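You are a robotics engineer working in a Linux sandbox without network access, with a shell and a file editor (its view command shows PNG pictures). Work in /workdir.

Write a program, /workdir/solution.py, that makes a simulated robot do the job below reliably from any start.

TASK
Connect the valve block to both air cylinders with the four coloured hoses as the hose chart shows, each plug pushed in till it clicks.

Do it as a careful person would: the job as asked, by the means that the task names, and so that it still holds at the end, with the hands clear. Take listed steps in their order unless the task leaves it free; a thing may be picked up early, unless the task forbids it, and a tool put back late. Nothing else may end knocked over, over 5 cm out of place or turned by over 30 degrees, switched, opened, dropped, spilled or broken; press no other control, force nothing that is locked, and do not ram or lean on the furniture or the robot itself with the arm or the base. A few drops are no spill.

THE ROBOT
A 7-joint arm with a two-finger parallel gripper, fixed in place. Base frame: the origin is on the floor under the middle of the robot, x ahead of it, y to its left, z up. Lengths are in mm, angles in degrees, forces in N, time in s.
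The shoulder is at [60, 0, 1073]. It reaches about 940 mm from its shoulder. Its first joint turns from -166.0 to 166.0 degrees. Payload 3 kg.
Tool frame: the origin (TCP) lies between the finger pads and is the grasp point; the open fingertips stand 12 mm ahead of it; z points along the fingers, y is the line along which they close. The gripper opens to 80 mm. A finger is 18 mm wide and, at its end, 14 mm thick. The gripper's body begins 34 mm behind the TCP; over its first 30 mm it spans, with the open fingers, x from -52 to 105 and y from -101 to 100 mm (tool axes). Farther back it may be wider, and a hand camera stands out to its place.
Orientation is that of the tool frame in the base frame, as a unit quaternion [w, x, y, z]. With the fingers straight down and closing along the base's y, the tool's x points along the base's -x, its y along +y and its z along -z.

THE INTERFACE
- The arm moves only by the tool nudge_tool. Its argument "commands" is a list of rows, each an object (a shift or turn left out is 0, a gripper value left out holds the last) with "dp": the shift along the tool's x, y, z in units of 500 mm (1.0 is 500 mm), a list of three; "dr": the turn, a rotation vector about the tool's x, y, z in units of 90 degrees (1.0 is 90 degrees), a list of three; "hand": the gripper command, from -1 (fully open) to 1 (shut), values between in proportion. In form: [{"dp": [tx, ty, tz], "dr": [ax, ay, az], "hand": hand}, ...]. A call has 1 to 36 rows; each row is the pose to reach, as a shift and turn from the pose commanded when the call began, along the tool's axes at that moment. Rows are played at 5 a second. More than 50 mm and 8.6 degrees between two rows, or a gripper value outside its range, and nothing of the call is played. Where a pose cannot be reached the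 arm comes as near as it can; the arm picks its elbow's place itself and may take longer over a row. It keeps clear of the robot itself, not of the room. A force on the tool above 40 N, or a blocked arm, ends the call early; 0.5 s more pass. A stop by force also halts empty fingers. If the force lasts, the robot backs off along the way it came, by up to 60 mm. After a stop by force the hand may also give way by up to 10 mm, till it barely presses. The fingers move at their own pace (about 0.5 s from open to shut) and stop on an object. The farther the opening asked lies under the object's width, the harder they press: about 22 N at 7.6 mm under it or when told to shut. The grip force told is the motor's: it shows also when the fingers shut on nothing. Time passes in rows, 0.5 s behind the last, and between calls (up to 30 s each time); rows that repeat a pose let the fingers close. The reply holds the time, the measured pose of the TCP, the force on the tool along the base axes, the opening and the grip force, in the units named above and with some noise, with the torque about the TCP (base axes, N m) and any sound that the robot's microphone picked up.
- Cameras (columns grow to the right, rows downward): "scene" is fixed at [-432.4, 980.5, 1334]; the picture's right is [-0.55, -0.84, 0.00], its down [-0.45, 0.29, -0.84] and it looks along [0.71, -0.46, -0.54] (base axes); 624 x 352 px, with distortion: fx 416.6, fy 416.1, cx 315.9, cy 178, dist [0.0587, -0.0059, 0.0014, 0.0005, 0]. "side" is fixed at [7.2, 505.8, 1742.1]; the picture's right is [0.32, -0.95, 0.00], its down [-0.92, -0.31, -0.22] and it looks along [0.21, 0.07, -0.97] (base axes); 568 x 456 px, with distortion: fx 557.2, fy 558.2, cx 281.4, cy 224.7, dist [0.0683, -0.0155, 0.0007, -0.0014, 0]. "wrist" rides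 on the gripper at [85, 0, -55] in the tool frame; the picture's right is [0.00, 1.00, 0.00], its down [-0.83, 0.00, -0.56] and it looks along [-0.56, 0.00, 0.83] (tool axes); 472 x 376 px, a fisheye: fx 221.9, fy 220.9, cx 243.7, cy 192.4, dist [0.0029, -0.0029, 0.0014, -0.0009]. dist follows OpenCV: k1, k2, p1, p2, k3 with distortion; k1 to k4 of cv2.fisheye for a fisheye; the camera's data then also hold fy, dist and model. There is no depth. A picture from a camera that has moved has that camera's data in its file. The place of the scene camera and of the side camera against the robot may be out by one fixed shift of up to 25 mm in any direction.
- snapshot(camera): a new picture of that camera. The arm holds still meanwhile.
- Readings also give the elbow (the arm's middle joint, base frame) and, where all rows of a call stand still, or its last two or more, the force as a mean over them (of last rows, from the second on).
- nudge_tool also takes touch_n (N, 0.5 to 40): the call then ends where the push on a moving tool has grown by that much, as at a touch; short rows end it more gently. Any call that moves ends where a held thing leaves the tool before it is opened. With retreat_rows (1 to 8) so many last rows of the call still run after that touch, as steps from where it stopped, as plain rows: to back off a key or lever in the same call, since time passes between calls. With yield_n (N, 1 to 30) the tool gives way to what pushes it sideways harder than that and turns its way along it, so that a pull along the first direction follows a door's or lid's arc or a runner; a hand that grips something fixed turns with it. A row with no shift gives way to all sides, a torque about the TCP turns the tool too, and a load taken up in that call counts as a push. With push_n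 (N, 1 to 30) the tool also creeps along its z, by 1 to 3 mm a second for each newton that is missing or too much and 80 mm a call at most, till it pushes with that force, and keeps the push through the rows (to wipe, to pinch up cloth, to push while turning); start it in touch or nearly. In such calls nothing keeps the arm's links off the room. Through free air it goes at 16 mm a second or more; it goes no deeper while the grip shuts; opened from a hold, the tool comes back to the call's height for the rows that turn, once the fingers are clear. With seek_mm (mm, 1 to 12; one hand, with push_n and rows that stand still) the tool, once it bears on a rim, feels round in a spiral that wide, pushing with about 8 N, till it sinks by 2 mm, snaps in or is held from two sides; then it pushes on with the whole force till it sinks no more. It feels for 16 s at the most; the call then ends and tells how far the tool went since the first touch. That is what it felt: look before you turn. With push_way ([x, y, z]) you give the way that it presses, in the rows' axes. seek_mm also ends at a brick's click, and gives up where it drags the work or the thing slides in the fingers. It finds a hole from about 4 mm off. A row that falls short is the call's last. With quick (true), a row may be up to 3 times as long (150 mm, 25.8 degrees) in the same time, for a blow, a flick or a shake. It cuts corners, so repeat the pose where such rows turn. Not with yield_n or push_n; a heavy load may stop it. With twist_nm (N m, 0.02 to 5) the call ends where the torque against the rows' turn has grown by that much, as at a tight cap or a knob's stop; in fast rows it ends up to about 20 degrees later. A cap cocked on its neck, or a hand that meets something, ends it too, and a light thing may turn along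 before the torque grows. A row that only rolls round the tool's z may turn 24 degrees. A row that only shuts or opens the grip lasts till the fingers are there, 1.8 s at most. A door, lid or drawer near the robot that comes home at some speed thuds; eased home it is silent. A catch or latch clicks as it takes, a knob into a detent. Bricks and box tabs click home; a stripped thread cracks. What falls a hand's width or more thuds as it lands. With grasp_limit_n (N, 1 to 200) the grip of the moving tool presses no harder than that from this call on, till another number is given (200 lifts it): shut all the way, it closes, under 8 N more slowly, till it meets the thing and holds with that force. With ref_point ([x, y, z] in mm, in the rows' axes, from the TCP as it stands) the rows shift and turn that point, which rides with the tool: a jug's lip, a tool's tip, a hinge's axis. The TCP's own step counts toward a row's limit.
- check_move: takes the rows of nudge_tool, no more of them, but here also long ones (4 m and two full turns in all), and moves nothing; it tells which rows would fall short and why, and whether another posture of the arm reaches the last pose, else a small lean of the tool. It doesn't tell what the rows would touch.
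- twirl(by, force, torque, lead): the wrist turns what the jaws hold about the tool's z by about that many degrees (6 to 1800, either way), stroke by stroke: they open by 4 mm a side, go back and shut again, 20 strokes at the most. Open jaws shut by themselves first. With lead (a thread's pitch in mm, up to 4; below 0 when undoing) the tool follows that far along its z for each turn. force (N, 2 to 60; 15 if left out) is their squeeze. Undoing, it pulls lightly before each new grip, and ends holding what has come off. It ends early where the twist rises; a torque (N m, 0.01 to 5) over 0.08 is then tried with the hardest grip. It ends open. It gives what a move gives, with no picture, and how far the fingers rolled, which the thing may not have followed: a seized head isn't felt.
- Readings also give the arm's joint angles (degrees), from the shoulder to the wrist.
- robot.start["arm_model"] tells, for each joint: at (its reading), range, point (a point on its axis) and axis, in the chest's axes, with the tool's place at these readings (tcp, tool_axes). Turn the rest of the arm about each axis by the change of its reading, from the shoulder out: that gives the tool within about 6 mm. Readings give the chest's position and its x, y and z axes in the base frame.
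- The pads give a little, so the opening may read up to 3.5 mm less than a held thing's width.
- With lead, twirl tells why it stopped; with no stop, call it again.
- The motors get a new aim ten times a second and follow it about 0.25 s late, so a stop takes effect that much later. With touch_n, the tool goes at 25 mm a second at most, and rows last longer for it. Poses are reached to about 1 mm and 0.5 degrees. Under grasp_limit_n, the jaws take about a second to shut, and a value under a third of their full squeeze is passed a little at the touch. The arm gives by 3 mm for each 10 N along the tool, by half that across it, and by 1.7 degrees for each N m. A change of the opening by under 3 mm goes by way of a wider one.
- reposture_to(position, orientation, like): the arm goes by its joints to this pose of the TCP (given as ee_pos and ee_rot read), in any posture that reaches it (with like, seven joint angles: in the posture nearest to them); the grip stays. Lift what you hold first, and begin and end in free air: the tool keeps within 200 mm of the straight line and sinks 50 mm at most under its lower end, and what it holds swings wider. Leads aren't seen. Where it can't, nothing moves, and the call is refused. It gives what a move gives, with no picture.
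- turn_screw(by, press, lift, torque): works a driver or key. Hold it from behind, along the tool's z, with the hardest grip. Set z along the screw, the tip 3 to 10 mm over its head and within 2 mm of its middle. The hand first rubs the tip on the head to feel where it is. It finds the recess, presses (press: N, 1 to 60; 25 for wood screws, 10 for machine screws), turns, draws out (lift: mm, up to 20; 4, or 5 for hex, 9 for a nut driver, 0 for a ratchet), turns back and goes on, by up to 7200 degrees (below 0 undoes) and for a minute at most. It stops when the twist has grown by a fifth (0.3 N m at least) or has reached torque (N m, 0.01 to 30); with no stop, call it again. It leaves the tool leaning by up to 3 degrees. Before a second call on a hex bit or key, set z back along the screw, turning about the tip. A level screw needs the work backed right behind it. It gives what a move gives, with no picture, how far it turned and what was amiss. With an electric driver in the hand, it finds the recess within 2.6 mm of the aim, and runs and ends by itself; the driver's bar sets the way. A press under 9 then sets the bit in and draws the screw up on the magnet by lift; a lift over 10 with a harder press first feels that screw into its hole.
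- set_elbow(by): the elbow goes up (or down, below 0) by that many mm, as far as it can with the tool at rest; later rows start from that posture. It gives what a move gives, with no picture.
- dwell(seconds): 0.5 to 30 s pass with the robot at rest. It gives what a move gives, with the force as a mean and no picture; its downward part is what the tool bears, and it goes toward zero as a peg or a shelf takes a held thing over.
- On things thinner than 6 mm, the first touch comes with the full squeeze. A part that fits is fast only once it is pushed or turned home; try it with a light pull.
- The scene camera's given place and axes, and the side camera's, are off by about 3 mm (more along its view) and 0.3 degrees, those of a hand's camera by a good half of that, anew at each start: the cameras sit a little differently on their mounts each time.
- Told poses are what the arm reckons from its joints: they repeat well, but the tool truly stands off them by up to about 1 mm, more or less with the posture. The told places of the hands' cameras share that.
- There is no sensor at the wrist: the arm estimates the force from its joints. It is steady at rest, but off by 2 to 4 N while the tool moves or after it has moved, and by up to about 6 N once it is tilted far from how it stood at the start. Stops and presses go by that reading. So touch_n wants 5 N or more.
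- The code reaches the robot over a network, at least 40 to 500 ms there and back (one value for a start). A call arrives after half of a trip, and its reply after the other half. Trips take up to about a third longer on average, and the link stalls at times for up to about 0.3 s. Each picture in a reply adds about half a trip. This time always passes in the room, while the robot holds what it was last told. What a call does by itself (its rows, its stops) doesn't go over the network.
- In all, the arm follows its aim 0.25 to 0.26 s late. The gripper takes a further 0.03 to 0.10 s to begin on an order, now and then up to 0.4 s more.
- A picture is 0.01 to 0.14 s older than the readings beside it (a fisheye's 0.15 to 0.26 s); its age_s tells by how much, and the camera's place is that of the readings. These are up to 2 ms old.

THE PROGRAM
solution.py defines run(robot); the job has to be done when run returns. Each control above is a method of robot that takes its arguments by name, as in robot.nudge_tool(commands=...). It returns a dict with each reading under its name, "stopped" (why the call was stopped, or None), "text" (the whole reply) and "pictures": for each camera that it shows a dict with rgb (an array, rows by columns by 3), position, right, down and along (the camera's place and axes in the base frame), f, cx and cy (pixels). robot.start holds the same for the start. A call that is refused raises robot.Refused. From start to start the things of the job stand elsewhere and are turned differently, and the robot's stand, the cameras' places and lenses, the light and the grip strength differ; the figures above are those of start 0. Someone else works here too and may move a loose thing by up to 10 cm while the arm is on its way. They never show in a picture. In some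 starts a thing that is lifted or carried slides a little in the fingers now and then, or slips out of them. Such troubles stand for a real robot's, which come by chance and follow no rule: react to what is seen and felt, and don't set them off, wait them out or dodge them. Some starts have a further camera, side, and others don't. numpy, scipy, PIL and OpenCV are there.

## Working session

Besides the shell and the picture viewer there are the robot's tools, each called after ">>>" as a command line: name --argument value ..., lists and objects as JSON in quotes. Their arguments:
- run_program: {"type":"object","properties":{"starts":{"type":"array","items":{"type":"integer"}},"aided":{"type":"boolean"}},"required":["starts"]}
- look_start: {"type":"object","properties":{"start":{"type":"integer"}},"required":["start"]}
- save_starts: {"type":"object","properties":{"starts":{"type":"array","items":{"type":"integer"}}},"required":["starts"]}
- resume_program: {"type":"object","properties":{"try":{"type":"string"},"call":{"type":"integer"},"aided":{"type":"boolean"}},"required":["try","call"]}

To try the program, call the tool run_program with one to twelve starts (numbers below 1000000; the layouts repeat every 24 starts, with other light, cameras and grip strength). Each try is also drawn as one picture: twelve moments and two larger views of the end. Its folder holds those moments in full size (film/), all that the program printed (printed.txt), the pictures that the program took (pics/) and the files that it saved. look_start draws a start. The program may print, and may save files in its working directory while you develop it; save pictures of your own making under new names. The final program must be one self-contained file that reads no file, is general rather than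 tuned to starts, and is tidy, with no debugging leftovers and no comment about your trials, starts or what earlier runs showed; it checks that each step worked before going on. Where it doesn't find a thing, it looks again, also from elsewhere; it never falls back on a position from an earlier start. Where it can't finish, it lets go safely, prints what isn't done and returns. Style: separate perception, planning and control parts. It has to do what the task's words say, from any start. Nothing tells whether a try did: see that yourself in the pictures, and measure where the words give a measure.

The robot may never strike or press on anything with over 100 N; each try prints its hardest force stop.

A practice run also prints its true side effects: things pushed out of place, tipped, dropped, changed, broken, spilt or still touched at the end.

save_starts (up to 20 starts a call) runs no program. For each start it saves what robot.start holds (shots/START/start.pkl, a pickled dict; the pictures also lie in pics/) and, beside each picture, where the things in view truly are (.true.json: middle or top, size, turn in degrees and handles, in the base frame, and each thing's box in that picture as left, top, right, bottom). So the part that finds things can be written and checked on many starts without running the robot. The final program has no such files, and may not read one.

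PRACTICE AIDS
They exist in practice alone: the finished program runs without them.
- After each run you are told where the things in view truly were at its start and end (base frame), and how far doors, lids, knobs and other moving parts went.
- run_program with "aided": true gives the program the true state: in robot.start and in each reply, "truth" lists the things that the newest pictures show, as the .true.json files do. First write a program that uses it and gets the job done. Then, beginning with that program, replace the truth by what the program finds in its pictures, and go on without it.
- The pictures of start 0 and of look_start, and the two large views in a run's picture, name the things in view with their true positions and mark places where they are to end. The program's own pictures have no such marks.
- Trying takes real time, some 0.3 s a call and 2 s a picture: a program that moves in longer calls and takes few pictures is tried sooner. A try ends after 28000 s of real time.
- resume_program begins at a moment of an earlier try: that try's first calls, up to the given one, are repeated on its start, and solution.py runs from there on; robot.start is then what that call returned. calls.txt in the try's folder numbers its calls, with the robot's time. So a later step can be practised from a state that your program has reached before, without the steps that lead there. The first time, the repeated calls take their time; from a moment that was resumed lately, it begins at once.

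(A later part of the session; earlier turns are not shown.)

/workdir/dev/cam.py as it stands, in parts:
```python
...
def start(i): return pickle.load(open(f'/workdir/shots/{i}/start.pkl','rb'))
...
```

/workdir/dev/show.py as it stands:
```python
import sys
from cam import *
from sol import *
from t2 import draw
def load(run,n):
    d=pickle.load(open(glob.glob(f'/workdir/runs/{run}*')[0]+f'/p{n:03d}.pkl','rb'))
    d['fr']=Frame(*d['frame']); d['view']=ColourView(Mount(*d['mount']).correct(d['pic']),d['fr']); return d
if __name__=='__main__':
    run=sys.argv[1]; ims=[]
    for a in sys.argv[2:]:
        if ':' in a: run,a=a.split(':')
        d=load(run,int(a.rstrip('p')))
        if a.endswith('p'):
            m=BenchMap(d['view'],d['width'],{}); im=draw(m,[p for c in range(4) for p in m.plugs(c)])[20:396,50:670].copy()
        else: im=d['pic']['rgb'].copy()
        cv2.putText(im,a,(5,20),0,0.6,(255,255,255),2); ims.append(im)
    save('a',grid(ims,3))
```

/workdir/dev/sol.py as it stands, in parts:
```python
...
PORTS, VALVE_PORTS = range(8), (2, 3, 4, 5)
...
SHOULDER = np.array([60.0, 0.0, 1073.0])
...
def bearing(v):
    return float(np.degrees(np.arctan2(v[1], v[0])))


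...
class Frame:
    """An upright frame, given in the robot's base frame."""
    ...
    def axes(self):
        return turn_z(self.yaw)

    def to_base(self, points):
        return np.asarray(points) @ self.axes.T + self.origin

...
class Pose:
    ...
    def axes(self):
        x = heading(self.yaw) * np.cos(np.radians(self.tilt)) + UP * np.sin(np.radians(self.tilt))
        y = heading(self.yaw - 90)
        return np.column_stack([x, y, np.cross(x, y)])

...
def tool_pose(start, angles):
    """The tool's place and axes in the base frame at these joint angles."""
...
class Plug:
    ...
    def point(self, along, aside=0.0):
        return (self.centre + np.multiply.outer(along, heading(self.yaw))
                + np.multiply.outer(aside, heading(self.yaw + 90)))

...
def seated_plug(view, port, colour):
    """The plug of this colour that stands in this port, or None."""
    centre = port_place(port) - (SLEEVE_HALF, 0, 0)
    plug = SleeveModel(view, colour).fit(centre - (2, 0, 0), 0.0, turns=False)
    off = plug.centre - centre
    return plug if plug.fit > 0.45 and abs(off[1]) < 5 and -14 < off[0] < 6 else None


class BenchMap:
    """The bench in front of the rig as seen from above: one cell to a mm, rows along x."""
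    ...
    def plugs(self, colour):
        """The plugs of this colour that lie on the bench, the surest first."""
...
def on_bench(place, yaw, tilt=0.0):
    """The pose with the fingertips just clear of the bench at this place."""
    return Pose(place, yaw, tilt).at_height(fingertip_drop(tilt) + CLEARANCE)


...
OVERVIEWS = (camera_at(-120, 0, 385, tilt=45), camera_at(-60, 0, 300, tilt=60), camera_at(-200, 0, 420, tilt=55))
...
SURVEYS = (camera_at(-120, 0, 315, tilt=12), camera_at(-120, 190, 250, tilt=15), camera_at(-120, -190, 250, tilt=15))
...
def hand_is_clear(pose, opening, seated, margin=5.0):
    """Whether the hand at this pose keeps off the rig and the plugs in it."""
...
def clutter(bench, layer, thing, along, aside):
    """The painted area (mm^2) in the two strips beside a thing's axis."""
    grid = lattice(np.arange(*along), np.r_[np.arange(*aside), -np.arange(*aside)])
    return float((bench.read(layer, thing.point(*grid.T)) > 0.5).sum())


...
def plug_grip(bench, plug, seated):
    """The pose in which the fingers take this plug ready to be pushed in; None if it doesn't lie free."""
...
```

```bash
cd /workdir; python3 - <<'P'
import pickle,glob
import numpy as np
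for f in sorted(glob.glob('shots/*/start.pkl'), key=lambda s:int(s.split('/')[1]))[:3]:
    d=pickle.load(open(f,'rb'))
    print(f, d['joint angles'])
print(d['arm_model'])
print(sorted(int(s.split('/')[1]) for s in glob.glob('shots/*/start.pkl')))
P
grep -h "^rig" runs/*/log.txt | cut -c1-40 | sort | awk '{print $2,$3,$5}' | awk -F'[][, ]+' '{printf "%d %d %d\n",$2/5*5,$3,$4}' | uniq | head -50; ls dev
```

```text
shots/0/start.pkl [53.1, -16.1, 49.8, 123.1, 13.2, 67.9, 96.7]
shots/1/start.pkl [61.7, -5.2, 1.6, 115.1, 0.2, 70.1, 63.2]
shots/2/start.pkl [51.0, -3.8, 0.5, 125.2, 0.0, 58.6, 51.4]
{'at': [51.02, -3.77, 0.45, 125.24, 0.03, 58.55, 51.42], 'range': [[-164.0, 164.0], [-99.0, 99.0], [-164.0, 164.0], [6.0, 174.0], [-164.0, 164.0], [-33.0, 179.0], [-209.0, 119.0]], 'point': [[60.0, 0.0, 0.0], [60.0, 0.0, 0.0], [46.9, -16.2, 315.3], [98.2, 48.2, 320.7], [329.1, 338.1, 190.7], [329.1, 338.1, 190.7], [383.9, 406.9, 83.6]], 'axis': [[0.0, 0.0, 1.0], [-0.7774, 0.6291, 0.0], [-0.0414, -0.0512, 0.9978], [-0.7823, 0.6229, -0.0005], [0.5315, 0.6671, -0.522], [-0.7821, 0.6232, 0.0], [-0.0002, -0.0003, -1.0]], 'slides': [False, False, False, False, False, False, False], 'tcp': [383.9, 406.9, -16.4], 'tool_axes': [[-1.0, -0.0005, 0.0002], [-0.0005, 1.0, -0.0003], [-0.0002, -0.0003, -1.0]]}
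[0, 1, 2, 3, 4, 5, 6, 7, 8, 9, 10, 11, 12, 13, 14, 15, 16, 17, 18, 19, 20, 21, 22, 23, 24, 25, 26, 27, 28, 29, 30, 31, 32, 33, 34, 35, 36, 37, 38, 39, 40, 41, 42, 43]
273 670 44
273 600 44
274 670 44
276 669 44
309 634 45
343 599 45
344 600 44
415 669 44
415 670 45
415 671 45
450 634 45
450 635 44
617 282 0
618 281 0
618 279 0
__pycache__
brief.sh
build.sh
cam.py
lib.py
mont.py
show.py
sol.py
t10.py
t11.py
t12.py
t2.py
t3.py
t_rig.py
tri.py
v1.py
v2.py
v3.py
x1.py
z_debug.py
```

```bash
cd /workdir; tail -32 runs/024_start26/log.txt | cut -c1-250; grep -h check_move runs/02[34]*/log.txt | sed 's/row [0-9, ]*(/(/; s/row [0-9]*: //; s/short by [0-9.]* mm and [0-9.]* degrees//' | cut -c1-200 | sort | uniq -c | sort -rn | head -20
```

```text
spot_for([3 0 yellow[-166.7, 114.1]/110/f0.99 34.00]) -> [-100.0, 225.0, 6.5]
  check_move: would fall short: row 5, 6, 7, 8, 9 (row 5: joint 7 at its end (1 is at the shoulder); short by 3.0 mm and 63.0 degrees; another posture of the arm reaches the last pose)
free_end([3 0 _ yellow[-166.7, 114.1]/110/f0.99]) !! the fingers can't get at the yellow plug
  #653 t1223 nudge 3 P[-216.3, 93.9, 79.4]/20/25 F[-1, 1, -1] w23.8 q[48, 36, 40, 124, -90, 27, -85]  
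  #654 t1225 nudge 3 P[-215.7, 93.1, 119.7]/20/25 F[-2, 2, -3] w23.8 q[45, 30, 44, 126, -81, 27, -91]  
  #655 t1226 nudge 5 P[-191.3, 0.1, 243.3]/0/12 F[-1, 0, -2] w23.8 q[7, 7, 76, 133, -23, 38, -126]  
  #656 pic 126
survey([]) -> seated 1:1/0.95 2:2/0.94 3:-2/0.90 4:0/0.87 5:-0/0.84 6:-0/0.83 7:0/0.87 loose y-167,116/109/0.87
  #658 t1230 nudge 6 P[-216.9, 93.2, 79.3]/20/25 F[0, 1, -1] w21.8 q[49, 36, 39, 124, -90, 27, -85]  
  #659 pic 127
look_at([yellow[-167.2, 115.7]/109/f0.87]) -> [_ yellow[-166.8, 113.7]/110/f0.99]
spot_for([3 0 yellow[-166.8, 113.7]/110/f0.99 0.00]) -> [-100.0, 225.0, 6.5]
  check_move: would fall short: row 9, 10, 11 (row 9: joint 7 at its end (1 is at the shoulder); short by 9.0 mm and 71.0 degrees; another posture of the arm reaches the last pose)
spot_for([3 0 yellow[-166.8, 113.7]/110/f0.99 54.00]) -> [-100.0, 210.0, 6.5]
  check_move: would fall short: row 8, 9, 10 (row 8: joint 7 at its end (1 is at the shoulder); short by 8.0 mm and 75.0 degrees; another posture of the arm reaches the last pose)
spot_for([3 0 yellow[-166.8, 113.7]/110/f0.99 70.00]) -> [-100.0, 100.0, 6.5]
  check_move: would fall short: row 9, 10, 11, 12 (row 9: joint 7 at its end (1 is at the shoulder); short by 2.0 mm and 75.0 degrees; another posture of the arm reaches the last pose)
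spot_for([3 0 yellow[-166.8, 113.7]/110/f0.99 50.00]) -> [-100.0, 215.0, 6.5]
  check_move: would fall short: row 5, 6, 7, 8, 9 (row 5: joint 7 at its end (1 is at the shoulder); short by 3.0 mm and 60.0 degrees; another posture of the arm reaches the last pose)
spot_for([3 0 yellow[-166.8, 113.7]/110/f0.99 66.00]) -> [-90.0, 195.0, 6.5]
  check_move: would fall short: row 5, 6, 7, 8, 9, 10, 11 (row 5: joint 7 at its end (1 is at the shoulder); short by 4.0 mm and 80.0 degrees; another posture of the arm reaches the last pose)
spot_for([3 0 yellow[-166.8, 113.7]/110/f0.99 86.00]) -> [-100.0, 100.0, 6.5]
  check_move: would fall short: row 9, 10, 11, 12 (row 9: joint 7 at its end (1 is at the shoulder); short by 2.0 mm and 76.0 degrees; another posture of the arm reaches the last pose)
spot_for([3 0 yellow[-166.8, 113.7]/110/f0.99 38.00]) -> [-100.0, 225.0, 6.5]
  check_move: would fall short: row 8, 9, 10 (row 8: joint 7 at its end (1 is at the shoulder); short by 9.0 mm and 75.0 degrees; another posture of the arm reaches the last pose)
spot_for([3 0 yellow[-166.8, 113.7]/110/f0.99 34.00]) -> [-100.0, 225.0, 6.5]
  check_move: would fall short: row 5, 6, 7, 8, 9 (row 5: joint 7 at its end (1 is at the shoulder); short by 3.0 mm and 63.0 degrees; another posture of the arm reaches the last pose)
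free_end([3 0 _ yellow[-166.8, 113.7]/110/f0.99]) !! the fingers can't get at the yellow plug
  #668 t1236 nudge 3 P[-216.7, 93.0, 79.4]/20/25 F[-1, 1, 0] w23.6 q[49, 36, 39, 124, -89, 27, -85]  
  #669 t1238 nudge 3 P[-216.2, 93.7, 120.2]/20/25 F[-1, 1, -2] w23.6 q[45, 30, 43, 126, -81, 27, -91]  
  #670 t1239 nudge 3 P[-216.2, 93.4, 119.8]/20/25 F[-1, 1, -2] w23.6 q[45, 30, 43, 126, -82, 26, -91]  
  #671 t1240 nudge 1 P[-216.2, 93.7, 119.9]/20/25 F[-1, 0, -2] w23.6 q[46, 30, 43, 126, -81, 27, -91]  
     25   check_move: would fall short: (joint 7 at its end (1 is at the shoulder); ; another posture of the arm reaches the last pose)
      8   check_move: would fall short: (the arm would meet the robot's body; ; another posture of the arm reaches the last pose)
      5   check_move: would fall short: (joint 3, 7 at its end (1 is at the shoulder); ; another posture of the arm reaches the last pose)
      3   check_move: would fall short: (joint 4 at its end (1 is at the shoulder); ; another posture of the arm reaches the last pose)
```

```bash
cd /workdir/dev; python3 show.py 024_start26 68 69 72 73 74 75 76 77 78
```

```text
(no output)
```

View /workdir/v/a.png

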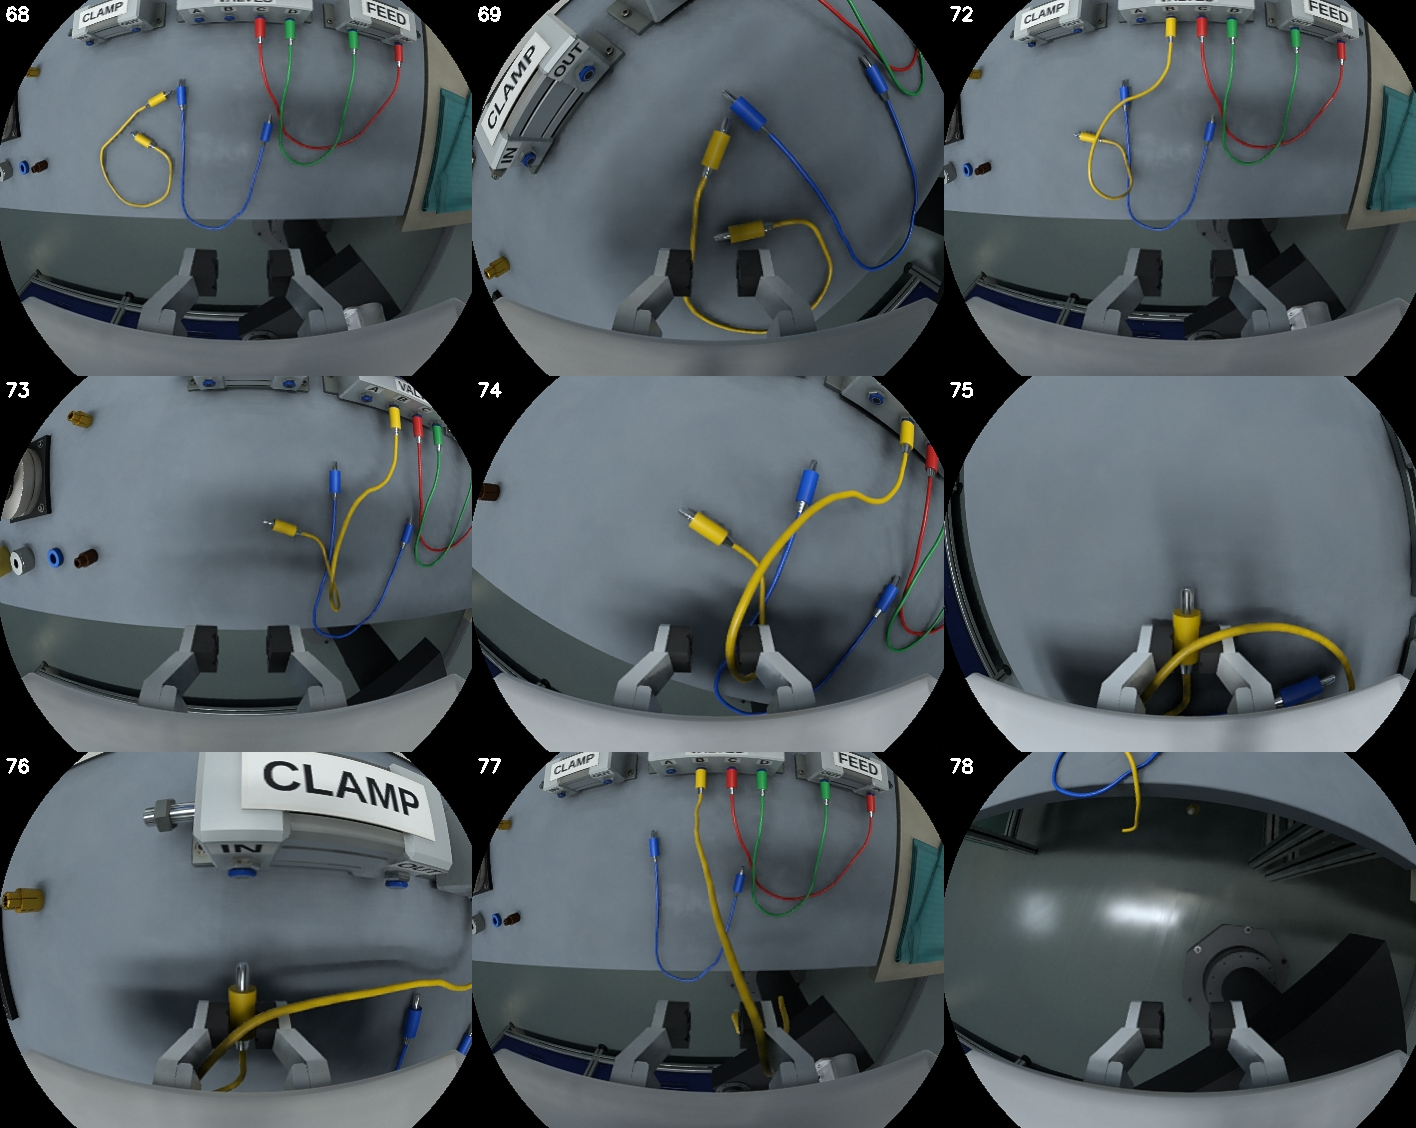

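```bash
cd /workdir/dev; python3 show.py 024_start25 53 54 55 024_start32:55 56 57 024_start26:87 88 89; grep -A32 "pic 55" ../runs/024_start32/log.txt | cut -c1-170;  grep -A22 "pic 53" ../runs/024_start25/log.txt | cut -c1-170
```

```text
  #311 pic 55
look_at([green[-90.5, -96.0]/7/f0.93]) -> [_ green[-90.8, -95.8]/5/f0.98]
  #313 t676 nudge 4 P[-93.9, -95.7, 46.5]/5/25 F[0, 1, 2] w22.1 q[-108, -32, 165, 139, -14, -15, -155]  
  #314 t678 nudge 3 P[-94.5, -96.5, 31.4]/5/25 F[1, 1, 2] w22.1 q[-108, -34, 165, 138, -14, -16, -155]  
  #315 t681 nudge 8 P[-94.0, -96.1, 16.0]/5/25 F[1, 1, 3] w22.1 q[-103, -39, 157, 135, -31, -19, -137]  
  #316 t682 nudge 3 P[-93.8, -96.0, 16.4]/5/25 F[2, 1, 2] w12.2 q[-101, -39, 155, 135, -30, -19, -137]  
take([P[-94.3, -96.1, 16.1]/5/25 22.00 13.00]) -> -0.11
  #317 pic 56
look_in_hand([1 9.89]) -> [_ green[-92.8, -94.6]/5/f0.88 -50.93]
  #318 t686 nudge 9 P[-69.4, -57.5, 46.7]/0/25 F[0, 2, 2] w12.2 q[-100, -35, 159, 132, -24, -9, -135]  
  #319 pic 57
look_in_hand([1 9.89]) -> [_ green[-68.0, -56.1]/0/f0.87 -51.36]
aim([_ green[-68.0, -56.1]/0/f0.87 5]) -> P[-25.5, -58.3, 45.9]/0/25
  #320 t689 nudge 5 P[-32.6, -58.6, 45.0]/-0/25 F[-1, 2, 2] w12.2 q[-106, -37, 164, 124, -25, -5, -136]  
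  #321 t691 nudge 17 P[-28.2, -59.7, 45.3]/-1/25 F[-1, 3, 3] w12.2 q[-104, -38, 164, 124, -15, -5, -144]  
push_in([P[-25.5, -58.3, 45.9]/0/25]) -> False
  #322 t693 nudge 5 P[-69.3, -57.2, 45.4]/-0/25 F[-1, 1, 2] w12.2 q[-99, -35, 160, 132, -15, -10, -142]  
  #323 pic 58
look_in_hand([1 9.89]) -> [_ green[-67.5, -56.1]/-0/f0.87 -51.02]
aim([_ green[-67.5, -56.1]/-0/f0.87 5]) -> P[-25.9, -58.1, 45.9]/0/25
  #324 t695 nudge 5 P[-35.2, -59.2, 47.3]/0/25 F[0, 2, 1] w12.2 q[-107, -37, 164, 125, -25, -5, -137]  
  #325 t698 nudge 19 P[-29.4, -60.1, 47.5]/-0/25 F[-1, 1, 2] w12.2 q[-106, -37, 164, 124, -25, -5, -137]  
push_in([P[-25.9, -58.1, 48.4]/0/25]) -> False
  #326 t700 nudge 5 P[-68.9, -57.2, 46.0]/-0/25 F[-1, 1, 1] w12.2 q[-99, -35, 158, 131, -25, -9, -134]  
  #327 pic 59
look_in_hand([1 9.89]) -> [_ green[-67.6, -55.8]/-0/f0.87 -51.24]
aim([_ green[-67.6, -55.8]/-0/f0.87 5]) -> P[-25.4, -58.2, 45.9]/0/25
  #328 t703 nudge 5 P[-33.5, -58.8, 43.3]/-0/25 F[0, 1, 1] w12.2 q[-106, -38, 163, 124, -26, -6, -135]  
  #329 t705 nudge 18 P[-30.5, -59.1, 42.9]/-0/25 F[0, 1, 1] w12.2 q[-106, -38, 164, 124, -26, -5, -136]  
push_in([P[-25.4, -58.2, 43.4]/0/25]) -> False
  #330 t707 nudge 5 P[-69.3, -56.9, 46.2]/0/25 F[0, 1, 1] w12.2 q[-100, -35, 159, 131, -26, -9, -134]  
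spot_for([1 5 green[-90.8, -95.8]/5/f0.98]) -> [-135.0, 0.0, 6.5]
carry to P[-165.0, 0.0, 90.0]/0/25 P[-135.0, 0.0, 16.1]/0/25
  #298 pic 53
look_at([blue[-102.1, 67.1]/30/f0.93]) -> [_ blue[-103.6, 65.7]/31/f0.99]
  #300 t486 nudge 4 P[-101.8, 66.0, 45.5]/31/25 F[-3, -1, 2] w21.5 q[30, 47, 44, 121, -103, 23, -101]  
  #301 t487 nudge 3 P[-102.9, 67.3, 32.4]/32/25 F[-2, -2, 2] w21.5 q[31, 48, 43, 120, -104, 23, -101]  
  #302 t490 nudge 9 P[-102.1, 65.9, 16.5]/32/25 F[-4, 0, 2] w21.5 q[32, 51, 42, 119, -107, 23, -99]  
  #303 t491 nudge 3 P[-102.0, 65.9, 16.6]/31/25 F[-3, 0, 1] w12.0 q[32, 51, 42, 119, -107, 24, -98]  
take([P[-102.3, 66.5, 16.1]/31/25 22.00 13.00]) -> 0.39
  #304 pic 54
look_in_hand([2 10.09]) -> [_ blue[-105.9, 64.9]/31/f0.88 -58.26]
  #305 t494 nudge 12 P[-69.7, 56.7, 45.8]/0/25 F[0, 1, 1] w12.0 q[36, 45, 42, 118, -94, 36, -78]  
  #306 pic 55
look_in_hand([2 10.09]) -> [_ blue[-73.4, 57.6]/0/f0.89 -57.87]
aim([_ blue[-73.4, 57.6]/0/f0.89 2]) -> P[-20.3, 56.2, 46.1]/0/25
  #307 t496 nudge 5 P[-27.1, 56.4, 46.3]/-0/25 F[-2, -1, 1] w12.0 q[35, 49, 43, 111, -91, 37, -84]  
  #308 t499 nudge 17 P[-15.5, 56.5, 46.6]/-0/25 F[-3, -1, -1] w12.0 q[36, 50, 42, 109, -90, 37, -86]  stopped in row 13: the force on the tool changed by as much 
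push_in([P[-20.3, 56.2, 46.1]/0/25]) -> False
  #309 t501 nudge 6 P[-69.8, 56.7, 45.6]/0/25 F[0, 0, 0] w12.0 q[35, 45, 43, 118, -94, 36, -78]  
  #310 pic 56
look_in_hand([2 10.09]) -> [_ blue[-73.0, 57.5]/0/f0.89 -57.30]
aim([_ blue[-73.0, 57.5]/0/f0.89 2]) -> P[-20.8, 56.5, 46.1]/0/25
  #311 t503 nudge 5 P[-27.0, 56.6, 48.6]/-0/25 F[-2, -3, -1] w12.0 q[36, 49, 42, 111, -90, 36, -84]  
  #312 t506 nudge 17 P[-16.3, 56.6, 47.7]/-0/25 F[-2, 1, -3] w12.0 q[36, 50, 42, 109, -89, 36, -86]  stopped in row 14: the force on the tool changed by as much 
push_in([P[-20.8, 56.5, 48.6]/0/25]) -> False
```

View /workdir/v/a.png

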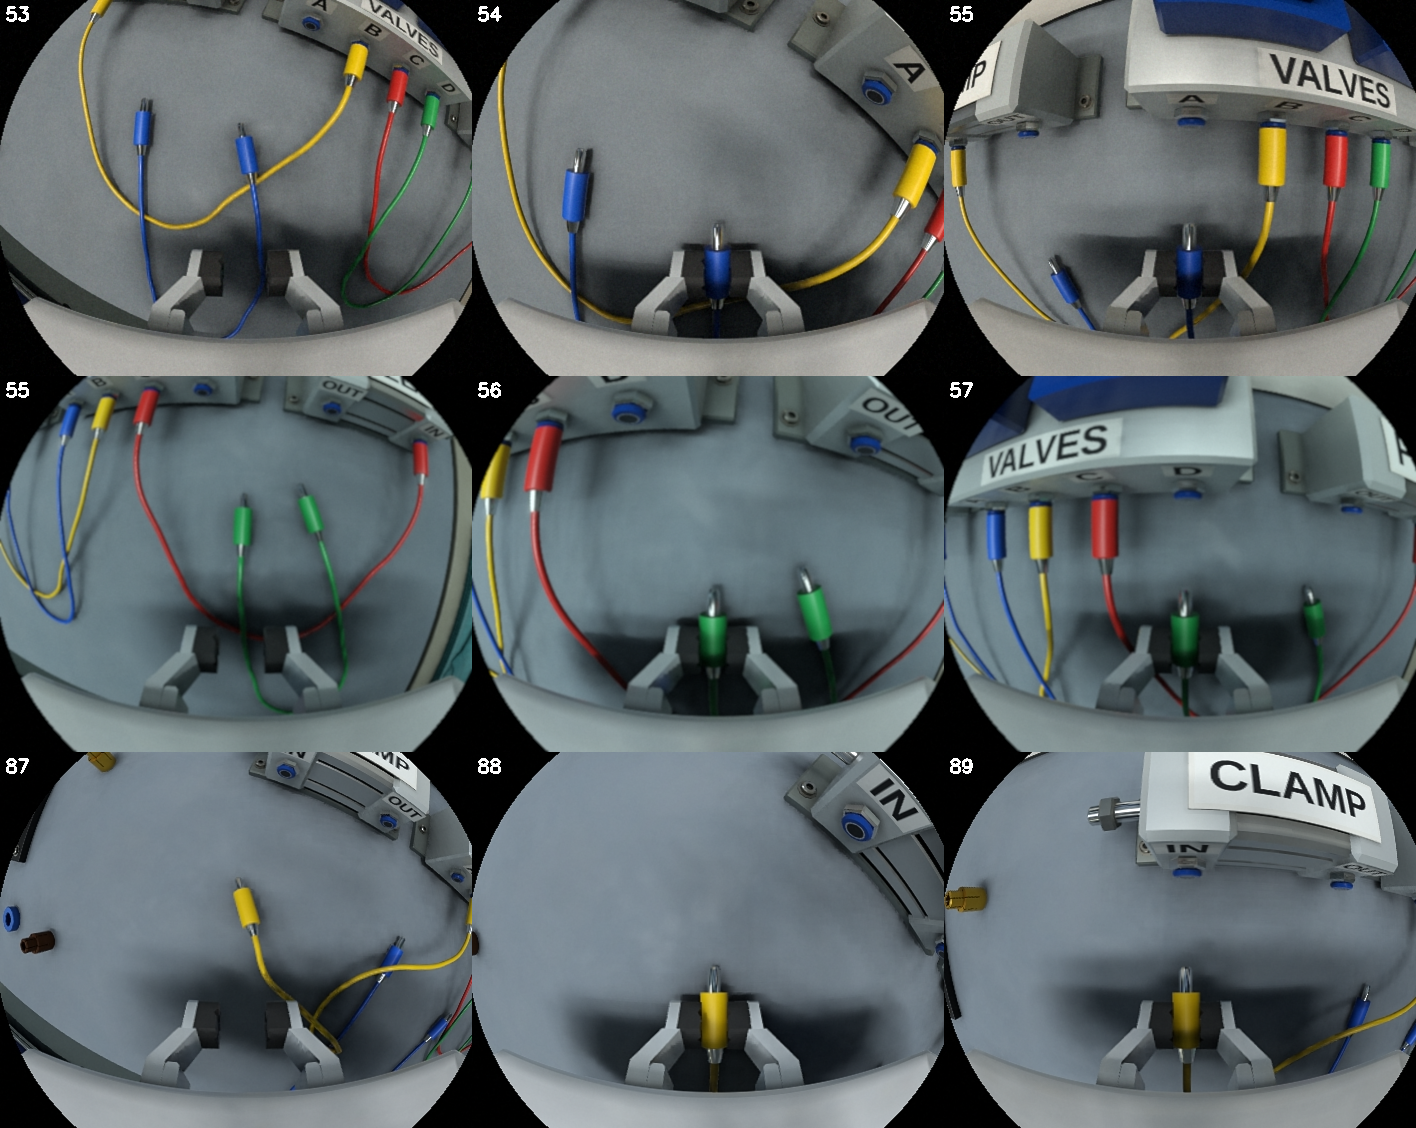

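```bash
cd /workdir; grep -B14 "pic 55" runs/024_start32/log.txt | cut -c1-150; python3 - <<'P'
import re,glob,numpy as np
for run in sorted(glob.glob('/workdir/runs/02[34]_*')):
    Q=[];rig=''
    for l in open(run+'/log.txt'):
        if l.startswith('rig'): rig=l[:30]
        m=re.search(r'q(\[.*?\])',l)
        if m and rig: Q.append(eval(m[1]))
    if Q:
        Q=np.array(Q); print(run[-11:],rig,' '.join(f'{a}..{b}' for a,b in zip(Q.min(0),Q.max(0))), 'q6<0:',(Q[:,5]<0).sum(), len(Q))
P
```

```text
  #301 t648 nudge 3 P[-259.3, -44.8, 13.3]/-112/0 F[1, 0, 1] w3.0 q[-54, -34, 138, 145, 69, 24, -91]  
take([P[-259.7, -44.3, 13.0]/-112/0 13.00 4.00]) -> 0.19
take_hold([H196@P[-262.0, -43.4, 13.0]/-112/0c14 1]) -> 0.19
carry to P[-54.9, -109.1, 238.0]/-70/0 P[-259.3, -183.4, 13.0]/-70/0
  #302 t656 nudge 36 P[-174.0, -152.8, 116.5]/-70/-0 F[0, 1, 0] w3.0 q[-4, 16, 55, 145, -27, 29, -82]  
  #303 t659 nudge 7 P[-259.7, -183.0, 26.8]/-70/-0 F[0, 1, 0] w3.0 q[10, 22, 28, 154, -57, 12, -61]  
  #304 t661 nudge 5 P[-259.2, -183.4, 14.6]/-70/-0 F[1, 0, 2] w3.0 q[14, 24, 24, 153, -62, 11, -57]  
  #305 t662 nudge 3 P[-259.2, -183.3, 14.7]/-70/-0 F[1, 0, 2] w19.0 q[14, 24, 24, 153, -62, 11, -57]  
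  #306 t665 nudge 4 P[-258.7, -182.7, 119.9]/-70/0 F[1, 1, 0] w19.0 q[-14, -9, 70, 161, 20, 24, -118]  
lay_out([1]) -> None
  #307 t668 nudge 11 P[-191.5, -0.4, 243.4]/-0/12 F[0, 1, 2] w24.2 q[12, -16, 63, 145, 14, 32, -162]  
  #308 pic 54
survey([]) -> seated 0:-0/0.88 1:2/0.93 2:2/0.90 3:0/0.85 4:0/0.85 7:1/0.86 loose g-76,-145/27/0.94 g-91,-96/7/0.93
  #310 t673 nudge 6 P[-148.4, -103.7, 79.3]/7/25 F[0, 2, 1] w22.1 q[-105, -22, 165, 151, -4, -16, -166]  
  #311 pic 55
023_start27 rig [617.7, 282.4, 739.3] 0.11 -78..92 -15..43 -65..116 118..168 -165..24 -33..43 -145..19 q6<0: 57 113
023_start30 rig [309.6, 634.6, 739.8] 45.0 -52..103 -35..65 -19..142 67..164 -109..59 -1..59 -169..-11 q6<0: 1 221
023_start31 rig [450.6, 635.6, 740.3] 44.9 -26..54 8..70 17..80 65..146 -86..-17 2..74 -176..-5 q6<0: 0 239
023_start34 rig [415.0, 669.9, 739.7] 44.7 -33..58 11..78 21..84 53..145 -101..-12 16..70 -141..-13 q6<0: 0 219
023_start35 rig [618.5, 279.2, 740.2] -0.0 -73..135 -27..86 -102..112 96..174 -165..102 -33..86 -197..20 q6<0: 54 147
023_start41 rig [273.0, 670.8, 739.8] 44.8 -38..74 -9..74 20..94 59..162 -103..21 10..60 -161..10 q6<0: 0 213
024_start25 rig [273.8, 600.0, 739.9] 44.9 -119..70 -67..53 -9..164 87..174 -164..98 -33..72 -208..10 q6<0: 26 241
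024_start26 rig [274.3, 670.6, 739.9] 44.9 -110..80 -59..76 8..164 57..164 -165..89 -33..76 -180..30 q6<0: 12 433
024_start27 rig [617.3, 282.0, 739.6] 0.09 -146..32 -69..39 -3..160 88..174 -128..96 -24..76 -198..18 q6<0: 30 181
024_start28 rig [415.9, 671.9, 739.3] 45.1 -30..60 12..78 23..82 52..147 -101..-18 17..67 -141..6 q6<0: 0 262
024_start29 rig [344.5, 600.6, 740.0] 44.9 -93..61 -59..54 5..162 88..171 -118..69 -4..68 -165..-25 q6<0: 2 236
024_start32 rig [343.6, 599.8, 739.7] 45.0 -108..68 -52..58 -10..165 84..172 -119..77 -19..59 -170..7 q6<0: 32 266
024_start35 rig [618.2, 279.1, 739.9] -0.0 -134..35 -59..60 -6..157 86..172 -124..71 -20..56 -155..8 q6<0: 25 207
```

```bash
cd /workdir; python3 - <<'P'
import re,glob,numpy as np
for run in sorted(glob.glob('/workdir/runs/024_*'))[1:]:
    out=[];rig=''
    for l in open(run+'/log.txt'):
        if l.startswith('rig'): rig=l[:30]
        m=re.search(r'P\[-19\d.\d, -?\d.\d, 24\d.\d\]/-?0/12 .*q\[(.*?)\]',l)
        if m and rig: out.append(('*' if 'repos' in l else '')+','.join(m[1].split(', ')[:3]))
    print(run[-11:],rig,' '.join(out[:22]))
P
cat > dev/ik.py <<'P'
import pickle,numpy as np
from sol import *
st=pickle.load(open('/workdir/shots/0/start.pkl','rb'))
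def ik(place,axes,like,w):
    def f(q):
        p,a=tool_pose(st,q)
        return np.r_[p-place,300*Rotation.from_matrix(a.T@axes).as_rotvec(),w*(q-like)]
    r=optimize.least_squares(f,like); return r.x,np.abs(r.fun[:6]).max()
if __name__=='__main__':
  for o,yaw in (((273,600),45),((618,280),0),((415,670),45)):
    fr=Frame(np.array([*o,740.]),yaw)
    for g in (SURVEYS[0],OVERVIEWS[0]):
      place=fr.to_base(g.position); way=bearing(place-SHOULDER)
      for q2 in (15,25,35,45):
        q,e=ik(place,fr.axes@g.axes,np.array([way-55,q2,65,135,-35,40,-120.]),np.array([.001,1,.001,.001,.001,.001,.001]))
        print(o,round(way),q.round().astype(int),round(e,2))
P
cd dev; time python3 ik.py
```

```text
024_start25 rig [273.8, 600.0, 739.9] 44.9 47,-12,35 49,-12,33 -33,22,114 14,-25,70 19,-21,64 -34,21,115 12,-28,72 20,-20,63 *50,-11,32 40,-13,42 31,-15,52 26,-17,57 -61,12,142 *50,-11,33 40,-13,43 32,-15,50 -26,29,108 28,-16,56 -34,21,115 -55,13,136 *50,-11,33 53,-11,30
024_start26 rig [274.3, 670.6, 739.9] 44.9 30,3,52 0,18,84 30,2,53 23,4,60 8,5,74 5,9,78 5,8,78 5,8,78 -35,-3,118 -15,-13,98 -12,-23,94 -20,-6,103 *11,5,72 6,7,77 12,6,71 0,14,83 -1,21,86 2,16,83 2,14,82 -3,22,87 0,19,85 3,12,81
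024_start27 rig [617.3, 282.0, 739.6] 0.09 -74,27,113 -16,-20,57 -101,14,139 *7,-13,32 8,-13,32 19,-12,20 -34,-37,75 -33,-36,74 -32,-34,73 -30,-32,72 -24,-25,66 -19,-21,60 -77,23,116 -7,-16,47 *8,-13,32 -1,-14,41 8,-13,32
024_start28 rig [415.9, 671.9, 739.3] 45.1 7,16,62 -3,24,74 -1,22,72 3,18,67 0,21,70 -3,25,74 -3,25,75 -3,25,74 -4,26,75 -4,26,75 -5,30,78 -6,31,78 -6,32,79 -6,32,79 -6,33,80 -6,32,79 -6,33,80 -6,34,80 -7,34,80 -8,38,82 -7,35,81 -5,30,78
024_start29 rig [344.5, 600.6, 740.0] 44.9 -32,25,105 13,-14,61 -47,14,119 *39,-8,35 31,-10,43 26,-10,47 20,-12,54 14,-14,60 14,-14,60 15,-13,60 -40,17,112 -44,15,116 -35,21,108 12,-15,62 9,-16,66 10,-16,65 8,-18,66 20,-12,54 -34,22,107 -34,22,107 14,-14,61
024_start32 rig [343.6, 599.8, 739.7] 45.0 -39,18,112 -62,10,134 *38,-9,36 28,-10,46 37,-9,36 37,-9,37 30,-10,44 27,-10,46 24,-11,50 -32,25,105 -36,20,109 -38,19,111 -43,16,116 7,-18,68 12,-15,63 17,-13,58 10,-16,64 14,-14,60 12,-16,63 -67,9,140 *38,-9,35 31,-10,43
024_start35 rig [618.2, 279.1, 739.9] -0.0 -73,28,112 -12,-18,52 -14,-19,55 -76,25,115 -11,-17,51 -101,14,139 *7,-13,33 7,-13,32 16,-12,23 22,-12,17 18,-12,21 12,-13,27 7,-13,32 3,-14,36 -4,-15,44 -76,27,114 -71,30,110 -9,-17,50
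(273, 600) 81 [ -47   15  128  145  -31   38 -120] 0.0
(273, 600) 81 [ -29   25  111  144  -46   45 -110] 0.0
(273, 600) 81 [ -22   35  105  142  -56   52 -104] 0.0
(273, 600) 81 [-18  45 103 141 -64  61 -99] 0.0
(273, 600) 77 [-55  15 134 145 -86  32 -76] 0.0
(273, 600) 77 [-34  25 116 145 -92  43 -76] 0.0
(273, 600) 77 [-26  35 110 145 -96  53 -77] 0.0
(273, 600) 77 [ -20   45  108  145 -100   62  -78] 0.0
(618, 280) 37 [ -98   15  136  147  -30   38 -119] 0.0
(618, 280) 37 [ -76   25  115  145  -45   45 -108] 0.0
(618, 280) 37 [ -68   35  108  144  -55   53 -102] 0.0
(618, 280) 37 [-63  45 105 143 -63  61 -97] 0.0
(618, 280) 34 [-108   15  144  147  -84   32  -76] 0.0
(618, 280) 34 [-82  25 121 147 -90  44 -75] 0.0
(618, 280) 34 [-71  35 113 147 -95  54 -75] 0.0
(618, 280) 34 [-65  45 110 147 -99  64 -77] 0.0
(415, 670) 68 [   6   15   63  126  -29   39 -136] 0.0
(415, 670) 68 [  -4   25   75  125  -43   45 -127] 0.0
(415, 670) 68 [  -8   35   81  123  -54   52 -121] 0.0
(415, 670) 68 [  -9   45   86  122  -63   59 -117] 0.0
(415, 670) 66 [  3  15  63 126 -88  24 -88] 0.0
(415, 670) 66 [ -8  25  77 126 -94  33 -88] 0.0
(415, 670) 66 [-11  35  83 126 -99  42 -89] 0.0
(415, 670) 66 [ -13   45   88  126 -104   50  -91] 0.0
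real	0m0.896s
user	0m0.781s
sys	0m0.148s
```

```bash
cd /workdir; grep -E "^survey|^carry" runs/024_start28/log.txt | cut -c1-230 | sed -n 4,32p; cd dev; python3 show.py 024_start28 17 19 36p 40 50 52p 024_start29:19 45p 49
```

```text
survey([]) -> seated 0:1/0.88 loose r-163,74/-9/0.95 r-146,162/-8/0.94 g-84,93/-4/0.95 g-88,9/-4/0.94 b-55,-118/-18/0.93 b-28,-38/-19/0.92 y-91,130/-11/0.96
survey([]) -> seated 0:1/0.89 3:1/0.87 loose r-146,161/-8/0.94 r-164,73/-12/0.90 g-88,9/-4/0.96 g-84,92/-4/0.95 b-55,-118/-19/0.93 b-28,-39/-19/0.91
carry to P[-53.0, -205.0, 238.0]/-90/0 P[-270.5, -205.0, 13.0]/-90/0
survey([]) -> seated 0:1/0.88 3:1/0.87 loose r-89,-244/8/0.96 r-79,-194/-16/0.92 g-88,93/-3/0.96 g-88,10/-4/0.95 b-55,-118/-19/0.92 b-28,-39/-19/0.91
carry to P[-53.0, -220.0, 238.0]/-90/0 P[-270.5, -220.0, 13.0]/-90/0
survey([]) -> seated 0:1/0.88 3:1/0.87 loose r-82,-246/9/0.95 r-86,-190/-10/0.93 g-88,93/-4/0.95 g-88,10/-4/0.95 b-55,-118/-18/0.92 b-28,-38/-19/0.91
carry to P[-68.0, 105.0, 238.0]/-90/0 P[-285.5, 105.0, 13.0]/-90/0
survey([]) -> seated 0:1/0.88 3:2/0.86 loose r-82,-246/10/0.95 r-86,-190/-10/0.93 g-87,10/-5/0.95 g-86,93/-4/0.95 b-94,125/-10/0.95 b-89,76/-2/0.92
carry to P[-53.0, -100.0, 242.0]/-90/0 P[-272.5, -100.0, 13.0]/-90/0
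survey([]) -> seated 0:1/0.89 3:2/0.86 loose r-81,-246/10/0.96 r-86,-190/-10/0.93 g-98,-154/4/0.95 g-70,-78/-5/0.94 b-94,125/-12/0.96 b-94,81/-7/0.95
survey([]) -> seated 0:1/0.89 3:2/0.87 5:2/0.82 loose r-81,-247/10/0.96 r-86,-190/-11/0.93 g-94,-159/-9/0.92 b-94,125/-12/0.96 b-95,81/-7/0.95
carry to P[-90.0, -135.0, 123.0]/0/0 P[-154.0, -135.0, 13.0]/0/0
survey([]) -> seated 0:1/0.89 3:1/0.86 5:0/0.85 loose r-82,-246/10/0.96 r-86,-190/-11/0.92 g-91,-149/-10/0.93 b-95,81/-7/0.96 b-94,125/-12/0.95
survey([]) -> seated 0:1/0.88 3:2/0.86 5:1/0.83 6:1/0.83 loose r-82,-247/10/0.96 r-86,-190/-11/0.93 b-95,81/-6/0.96 b-94,125/-12/0.96
carry to P[-53.0, -230.0, 238.0]/-90/0 P[-270.5, -230.0, 13.0]/-90/0
survey([]) -> seated 0:2/0.89 3:2/0.87 5:2/0.85 6:1/0.83 loose r-84,-244/16/0.94 r-85,-197/-9/0.92 b-94,125/-12/0.96 b-94,81/-7/0.96
carry to P[-54.9, 109.1, 238.0]/-110/0 P[-259.3, 183.4, 13.0]/-110/0
survey([]) -> seated 0:2/0.89 3:2/0.88 5:1/0.84 6:1/0.84 loose r-84,-244/16/0.94 r-85,-197/-8/0.92 b-113,63/-14/0.95 b-71,142/-33/0.93
carry to P[-53.0, -245.0, 238.0]/-90/0 P[-270.5, -245.0, 13.0]/-90/0
survey([]) -> seated 0:2/0.89 3:2/0.87 5:2/0.83 6:2/0.83 loose r-85,-254/18/0.93 r-85,-219/-14/0.92 b-113,63/-15/0.95 b-71,142/-33/0.93
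carry to P[-54.9, 115.9, 238.0]/-70/0 P[-259.3, 41.6, 13.0]/-70/0
survey([]) -> seated 0:2/0.89 3:2/0.86 5:1/0.83 6:2/0.83 loose r-86,-254/18/0.93 r-85,-219/-11/0.92 b-88,138/15/0.93 b-68,79/21/0.89
survey([]) -> seated 0:2/0.89 2:4/0.94 3:2/0.87 5:3/0.83 6:2/0.83 loose r-85,-254/18/0.93 r-85,-219/-14/0.93 b-88,139/10/0.94
survey([]) -> seated 0:2/0.89 1:3/0.96 2:3/0.94 3:2/0.87 5:1/0.85 6:1/0.84 loose r-86,-254/17/0.93 r-85,-219/-14/0.92
carry to P[-53.0, -230.0, 238.0]/-90/0 P[-270.5, -230.0, 13.0]/-90/0
survey([]) -> seated 0:2/0.88 1:3/0.95 2:3/0.94 3:2/0.86 5:1/0.82 6:1/0.83 loose r-84,-247/13/0.94 r-85,-209/-16/0.92
carry to P[-53.0, -245.0, 238.0]/-90/0 P[-270.5, -245.0, 13.0]/-90/0
survey([]) -> seated 0:2/0.89 1:3/0.96 2:3/0.94 3:2/0.87 5:2/0.83 6:1/0.83 loose r-84,-260/15/0.94 r-84,-220/-14/0.92
carry to P[-68.0, -225.0, 238.0]/-90/0 P[-285.5, -225.0, 13.0]/-90/0
```

View /workdir/v/a.png

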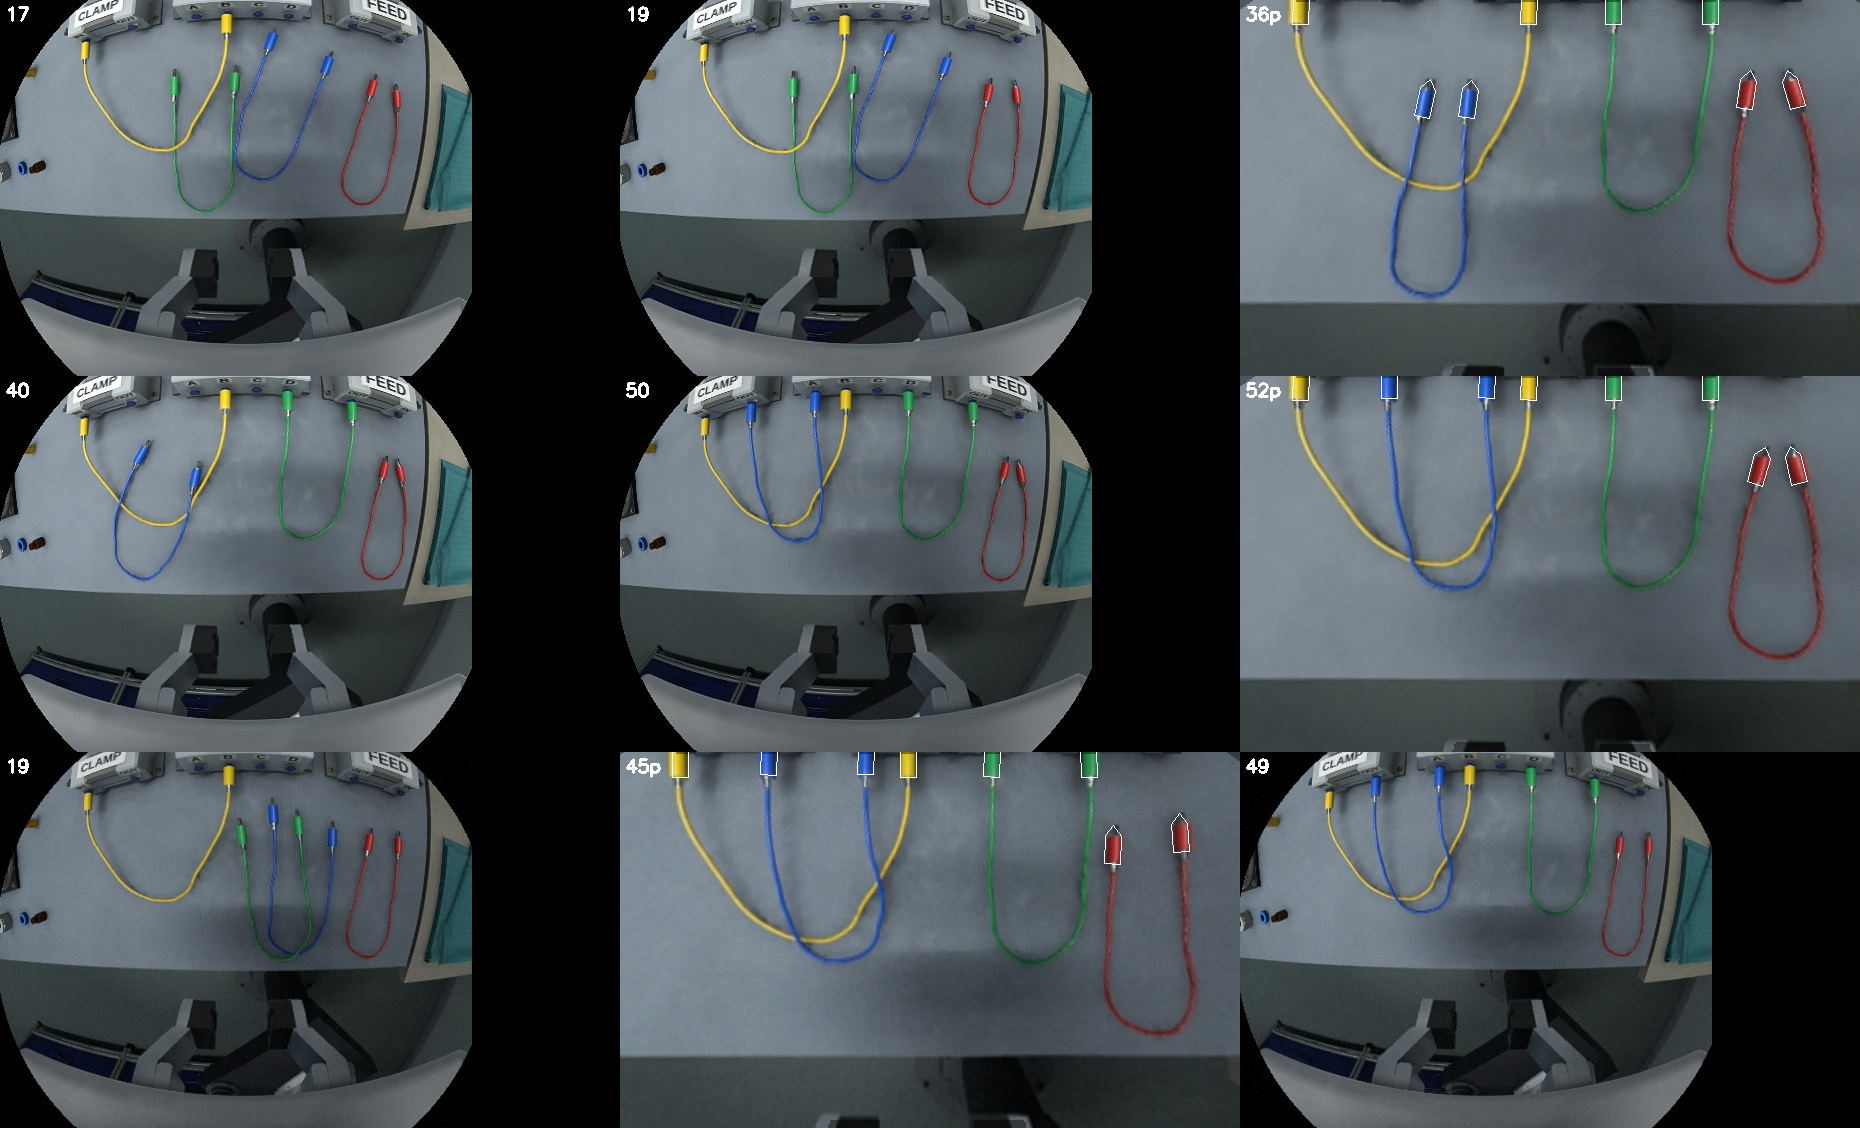

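```bash
cd /workdir/dev; cat > t13.py <<'P'
from show import *
for run,n,col in (('024_start28',17,0),('024_start28',19,0),('024_start28',36,0),('024_start28',36,2),('024_start28',52,0),('024_start29',45,0),('024_start29',19,0)):
    d=load(run,n); v=d['view']; wiring=[3,2,2,3,0,1,1,0]
    seated={p:s for p in PORTS if (s:=seated_plug(v,p,wiring[p]))}
    b=BenchMap(v,d['width'],seated)
    for p in b.plugs(col)[:2]:
        blur=np.linalg.norm(p.centre-v.position)/100
        print(run,n,p.centre.round(),round(p.yaw),'cov',clutter(b,b.other_paint[col],p,(-14,14),(0.5,6)),'own',clutter(b,b.paint[...,col],p,(-10.5,9.5),(8+blur,27)),'other',clutter(b,b.other_paint[col],p,(-10.5,9.5),(0.5,27)),hand_is_clear(on_bench(p.point(-3.5),p.yaw,25),22,seated), plug_grip(b,p,seated) is not None)
P
python3 t13.py
```

```text
024_start28 17 [ -89. -244.    6.] 8 cov 0.0 own 19.0 other 0.0 True False
024_start28 17 [ -79. -194.    6.] -16 cov 0.0 own 0.0 other 0.0 True True
024_start28 19 [ -82. -246.    6.] 9 cov 0.0 own 19.0 other 0.0 True False
024_start28 19 [ -86. -190.    6.] -10 cov 0.0 own 0.0 other 0.0 True True
024_start28 36 [ -84. -244.    6.] 16 cov 0.0 own 20.0 other 0.0 True False
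024_start28 36 [ -85. -197.    6.] -9 cov 0.0 own 0.0 other 0.0 True True
024_start28 36 [-94. 125.   6.] -12 cov 0.0 own 0.0 other 0.0 True True
024_start28 36 [-94.  81.   6.] -7 cov 0.0 own 0.0 other 0.0 True True
024_start28 52 [ -84. -247.    6.] 13 cov 0.0 own 31.0 other 0.0 True False
024_start28 52 [ -85. -209.    6.] -16 cov 0.0 own 0.0 other 0.0 True True
024_start29 45 [ -88. -184.    6.] -2 cov 0.0 own 0.0 other 0.0 True True
024_start29 45 [ -76. -251.    6.] 3 cov 0.0 own 18.0 other 0.0 True False
024_start29 19 [ -78. -243.    6.] 2 cov 0.0 own 15.0 other 0.0 True False
024_start29 19 [ -84. -185.    6.] -7 cov 0.0 own 0.0 other 0.0 True True
```

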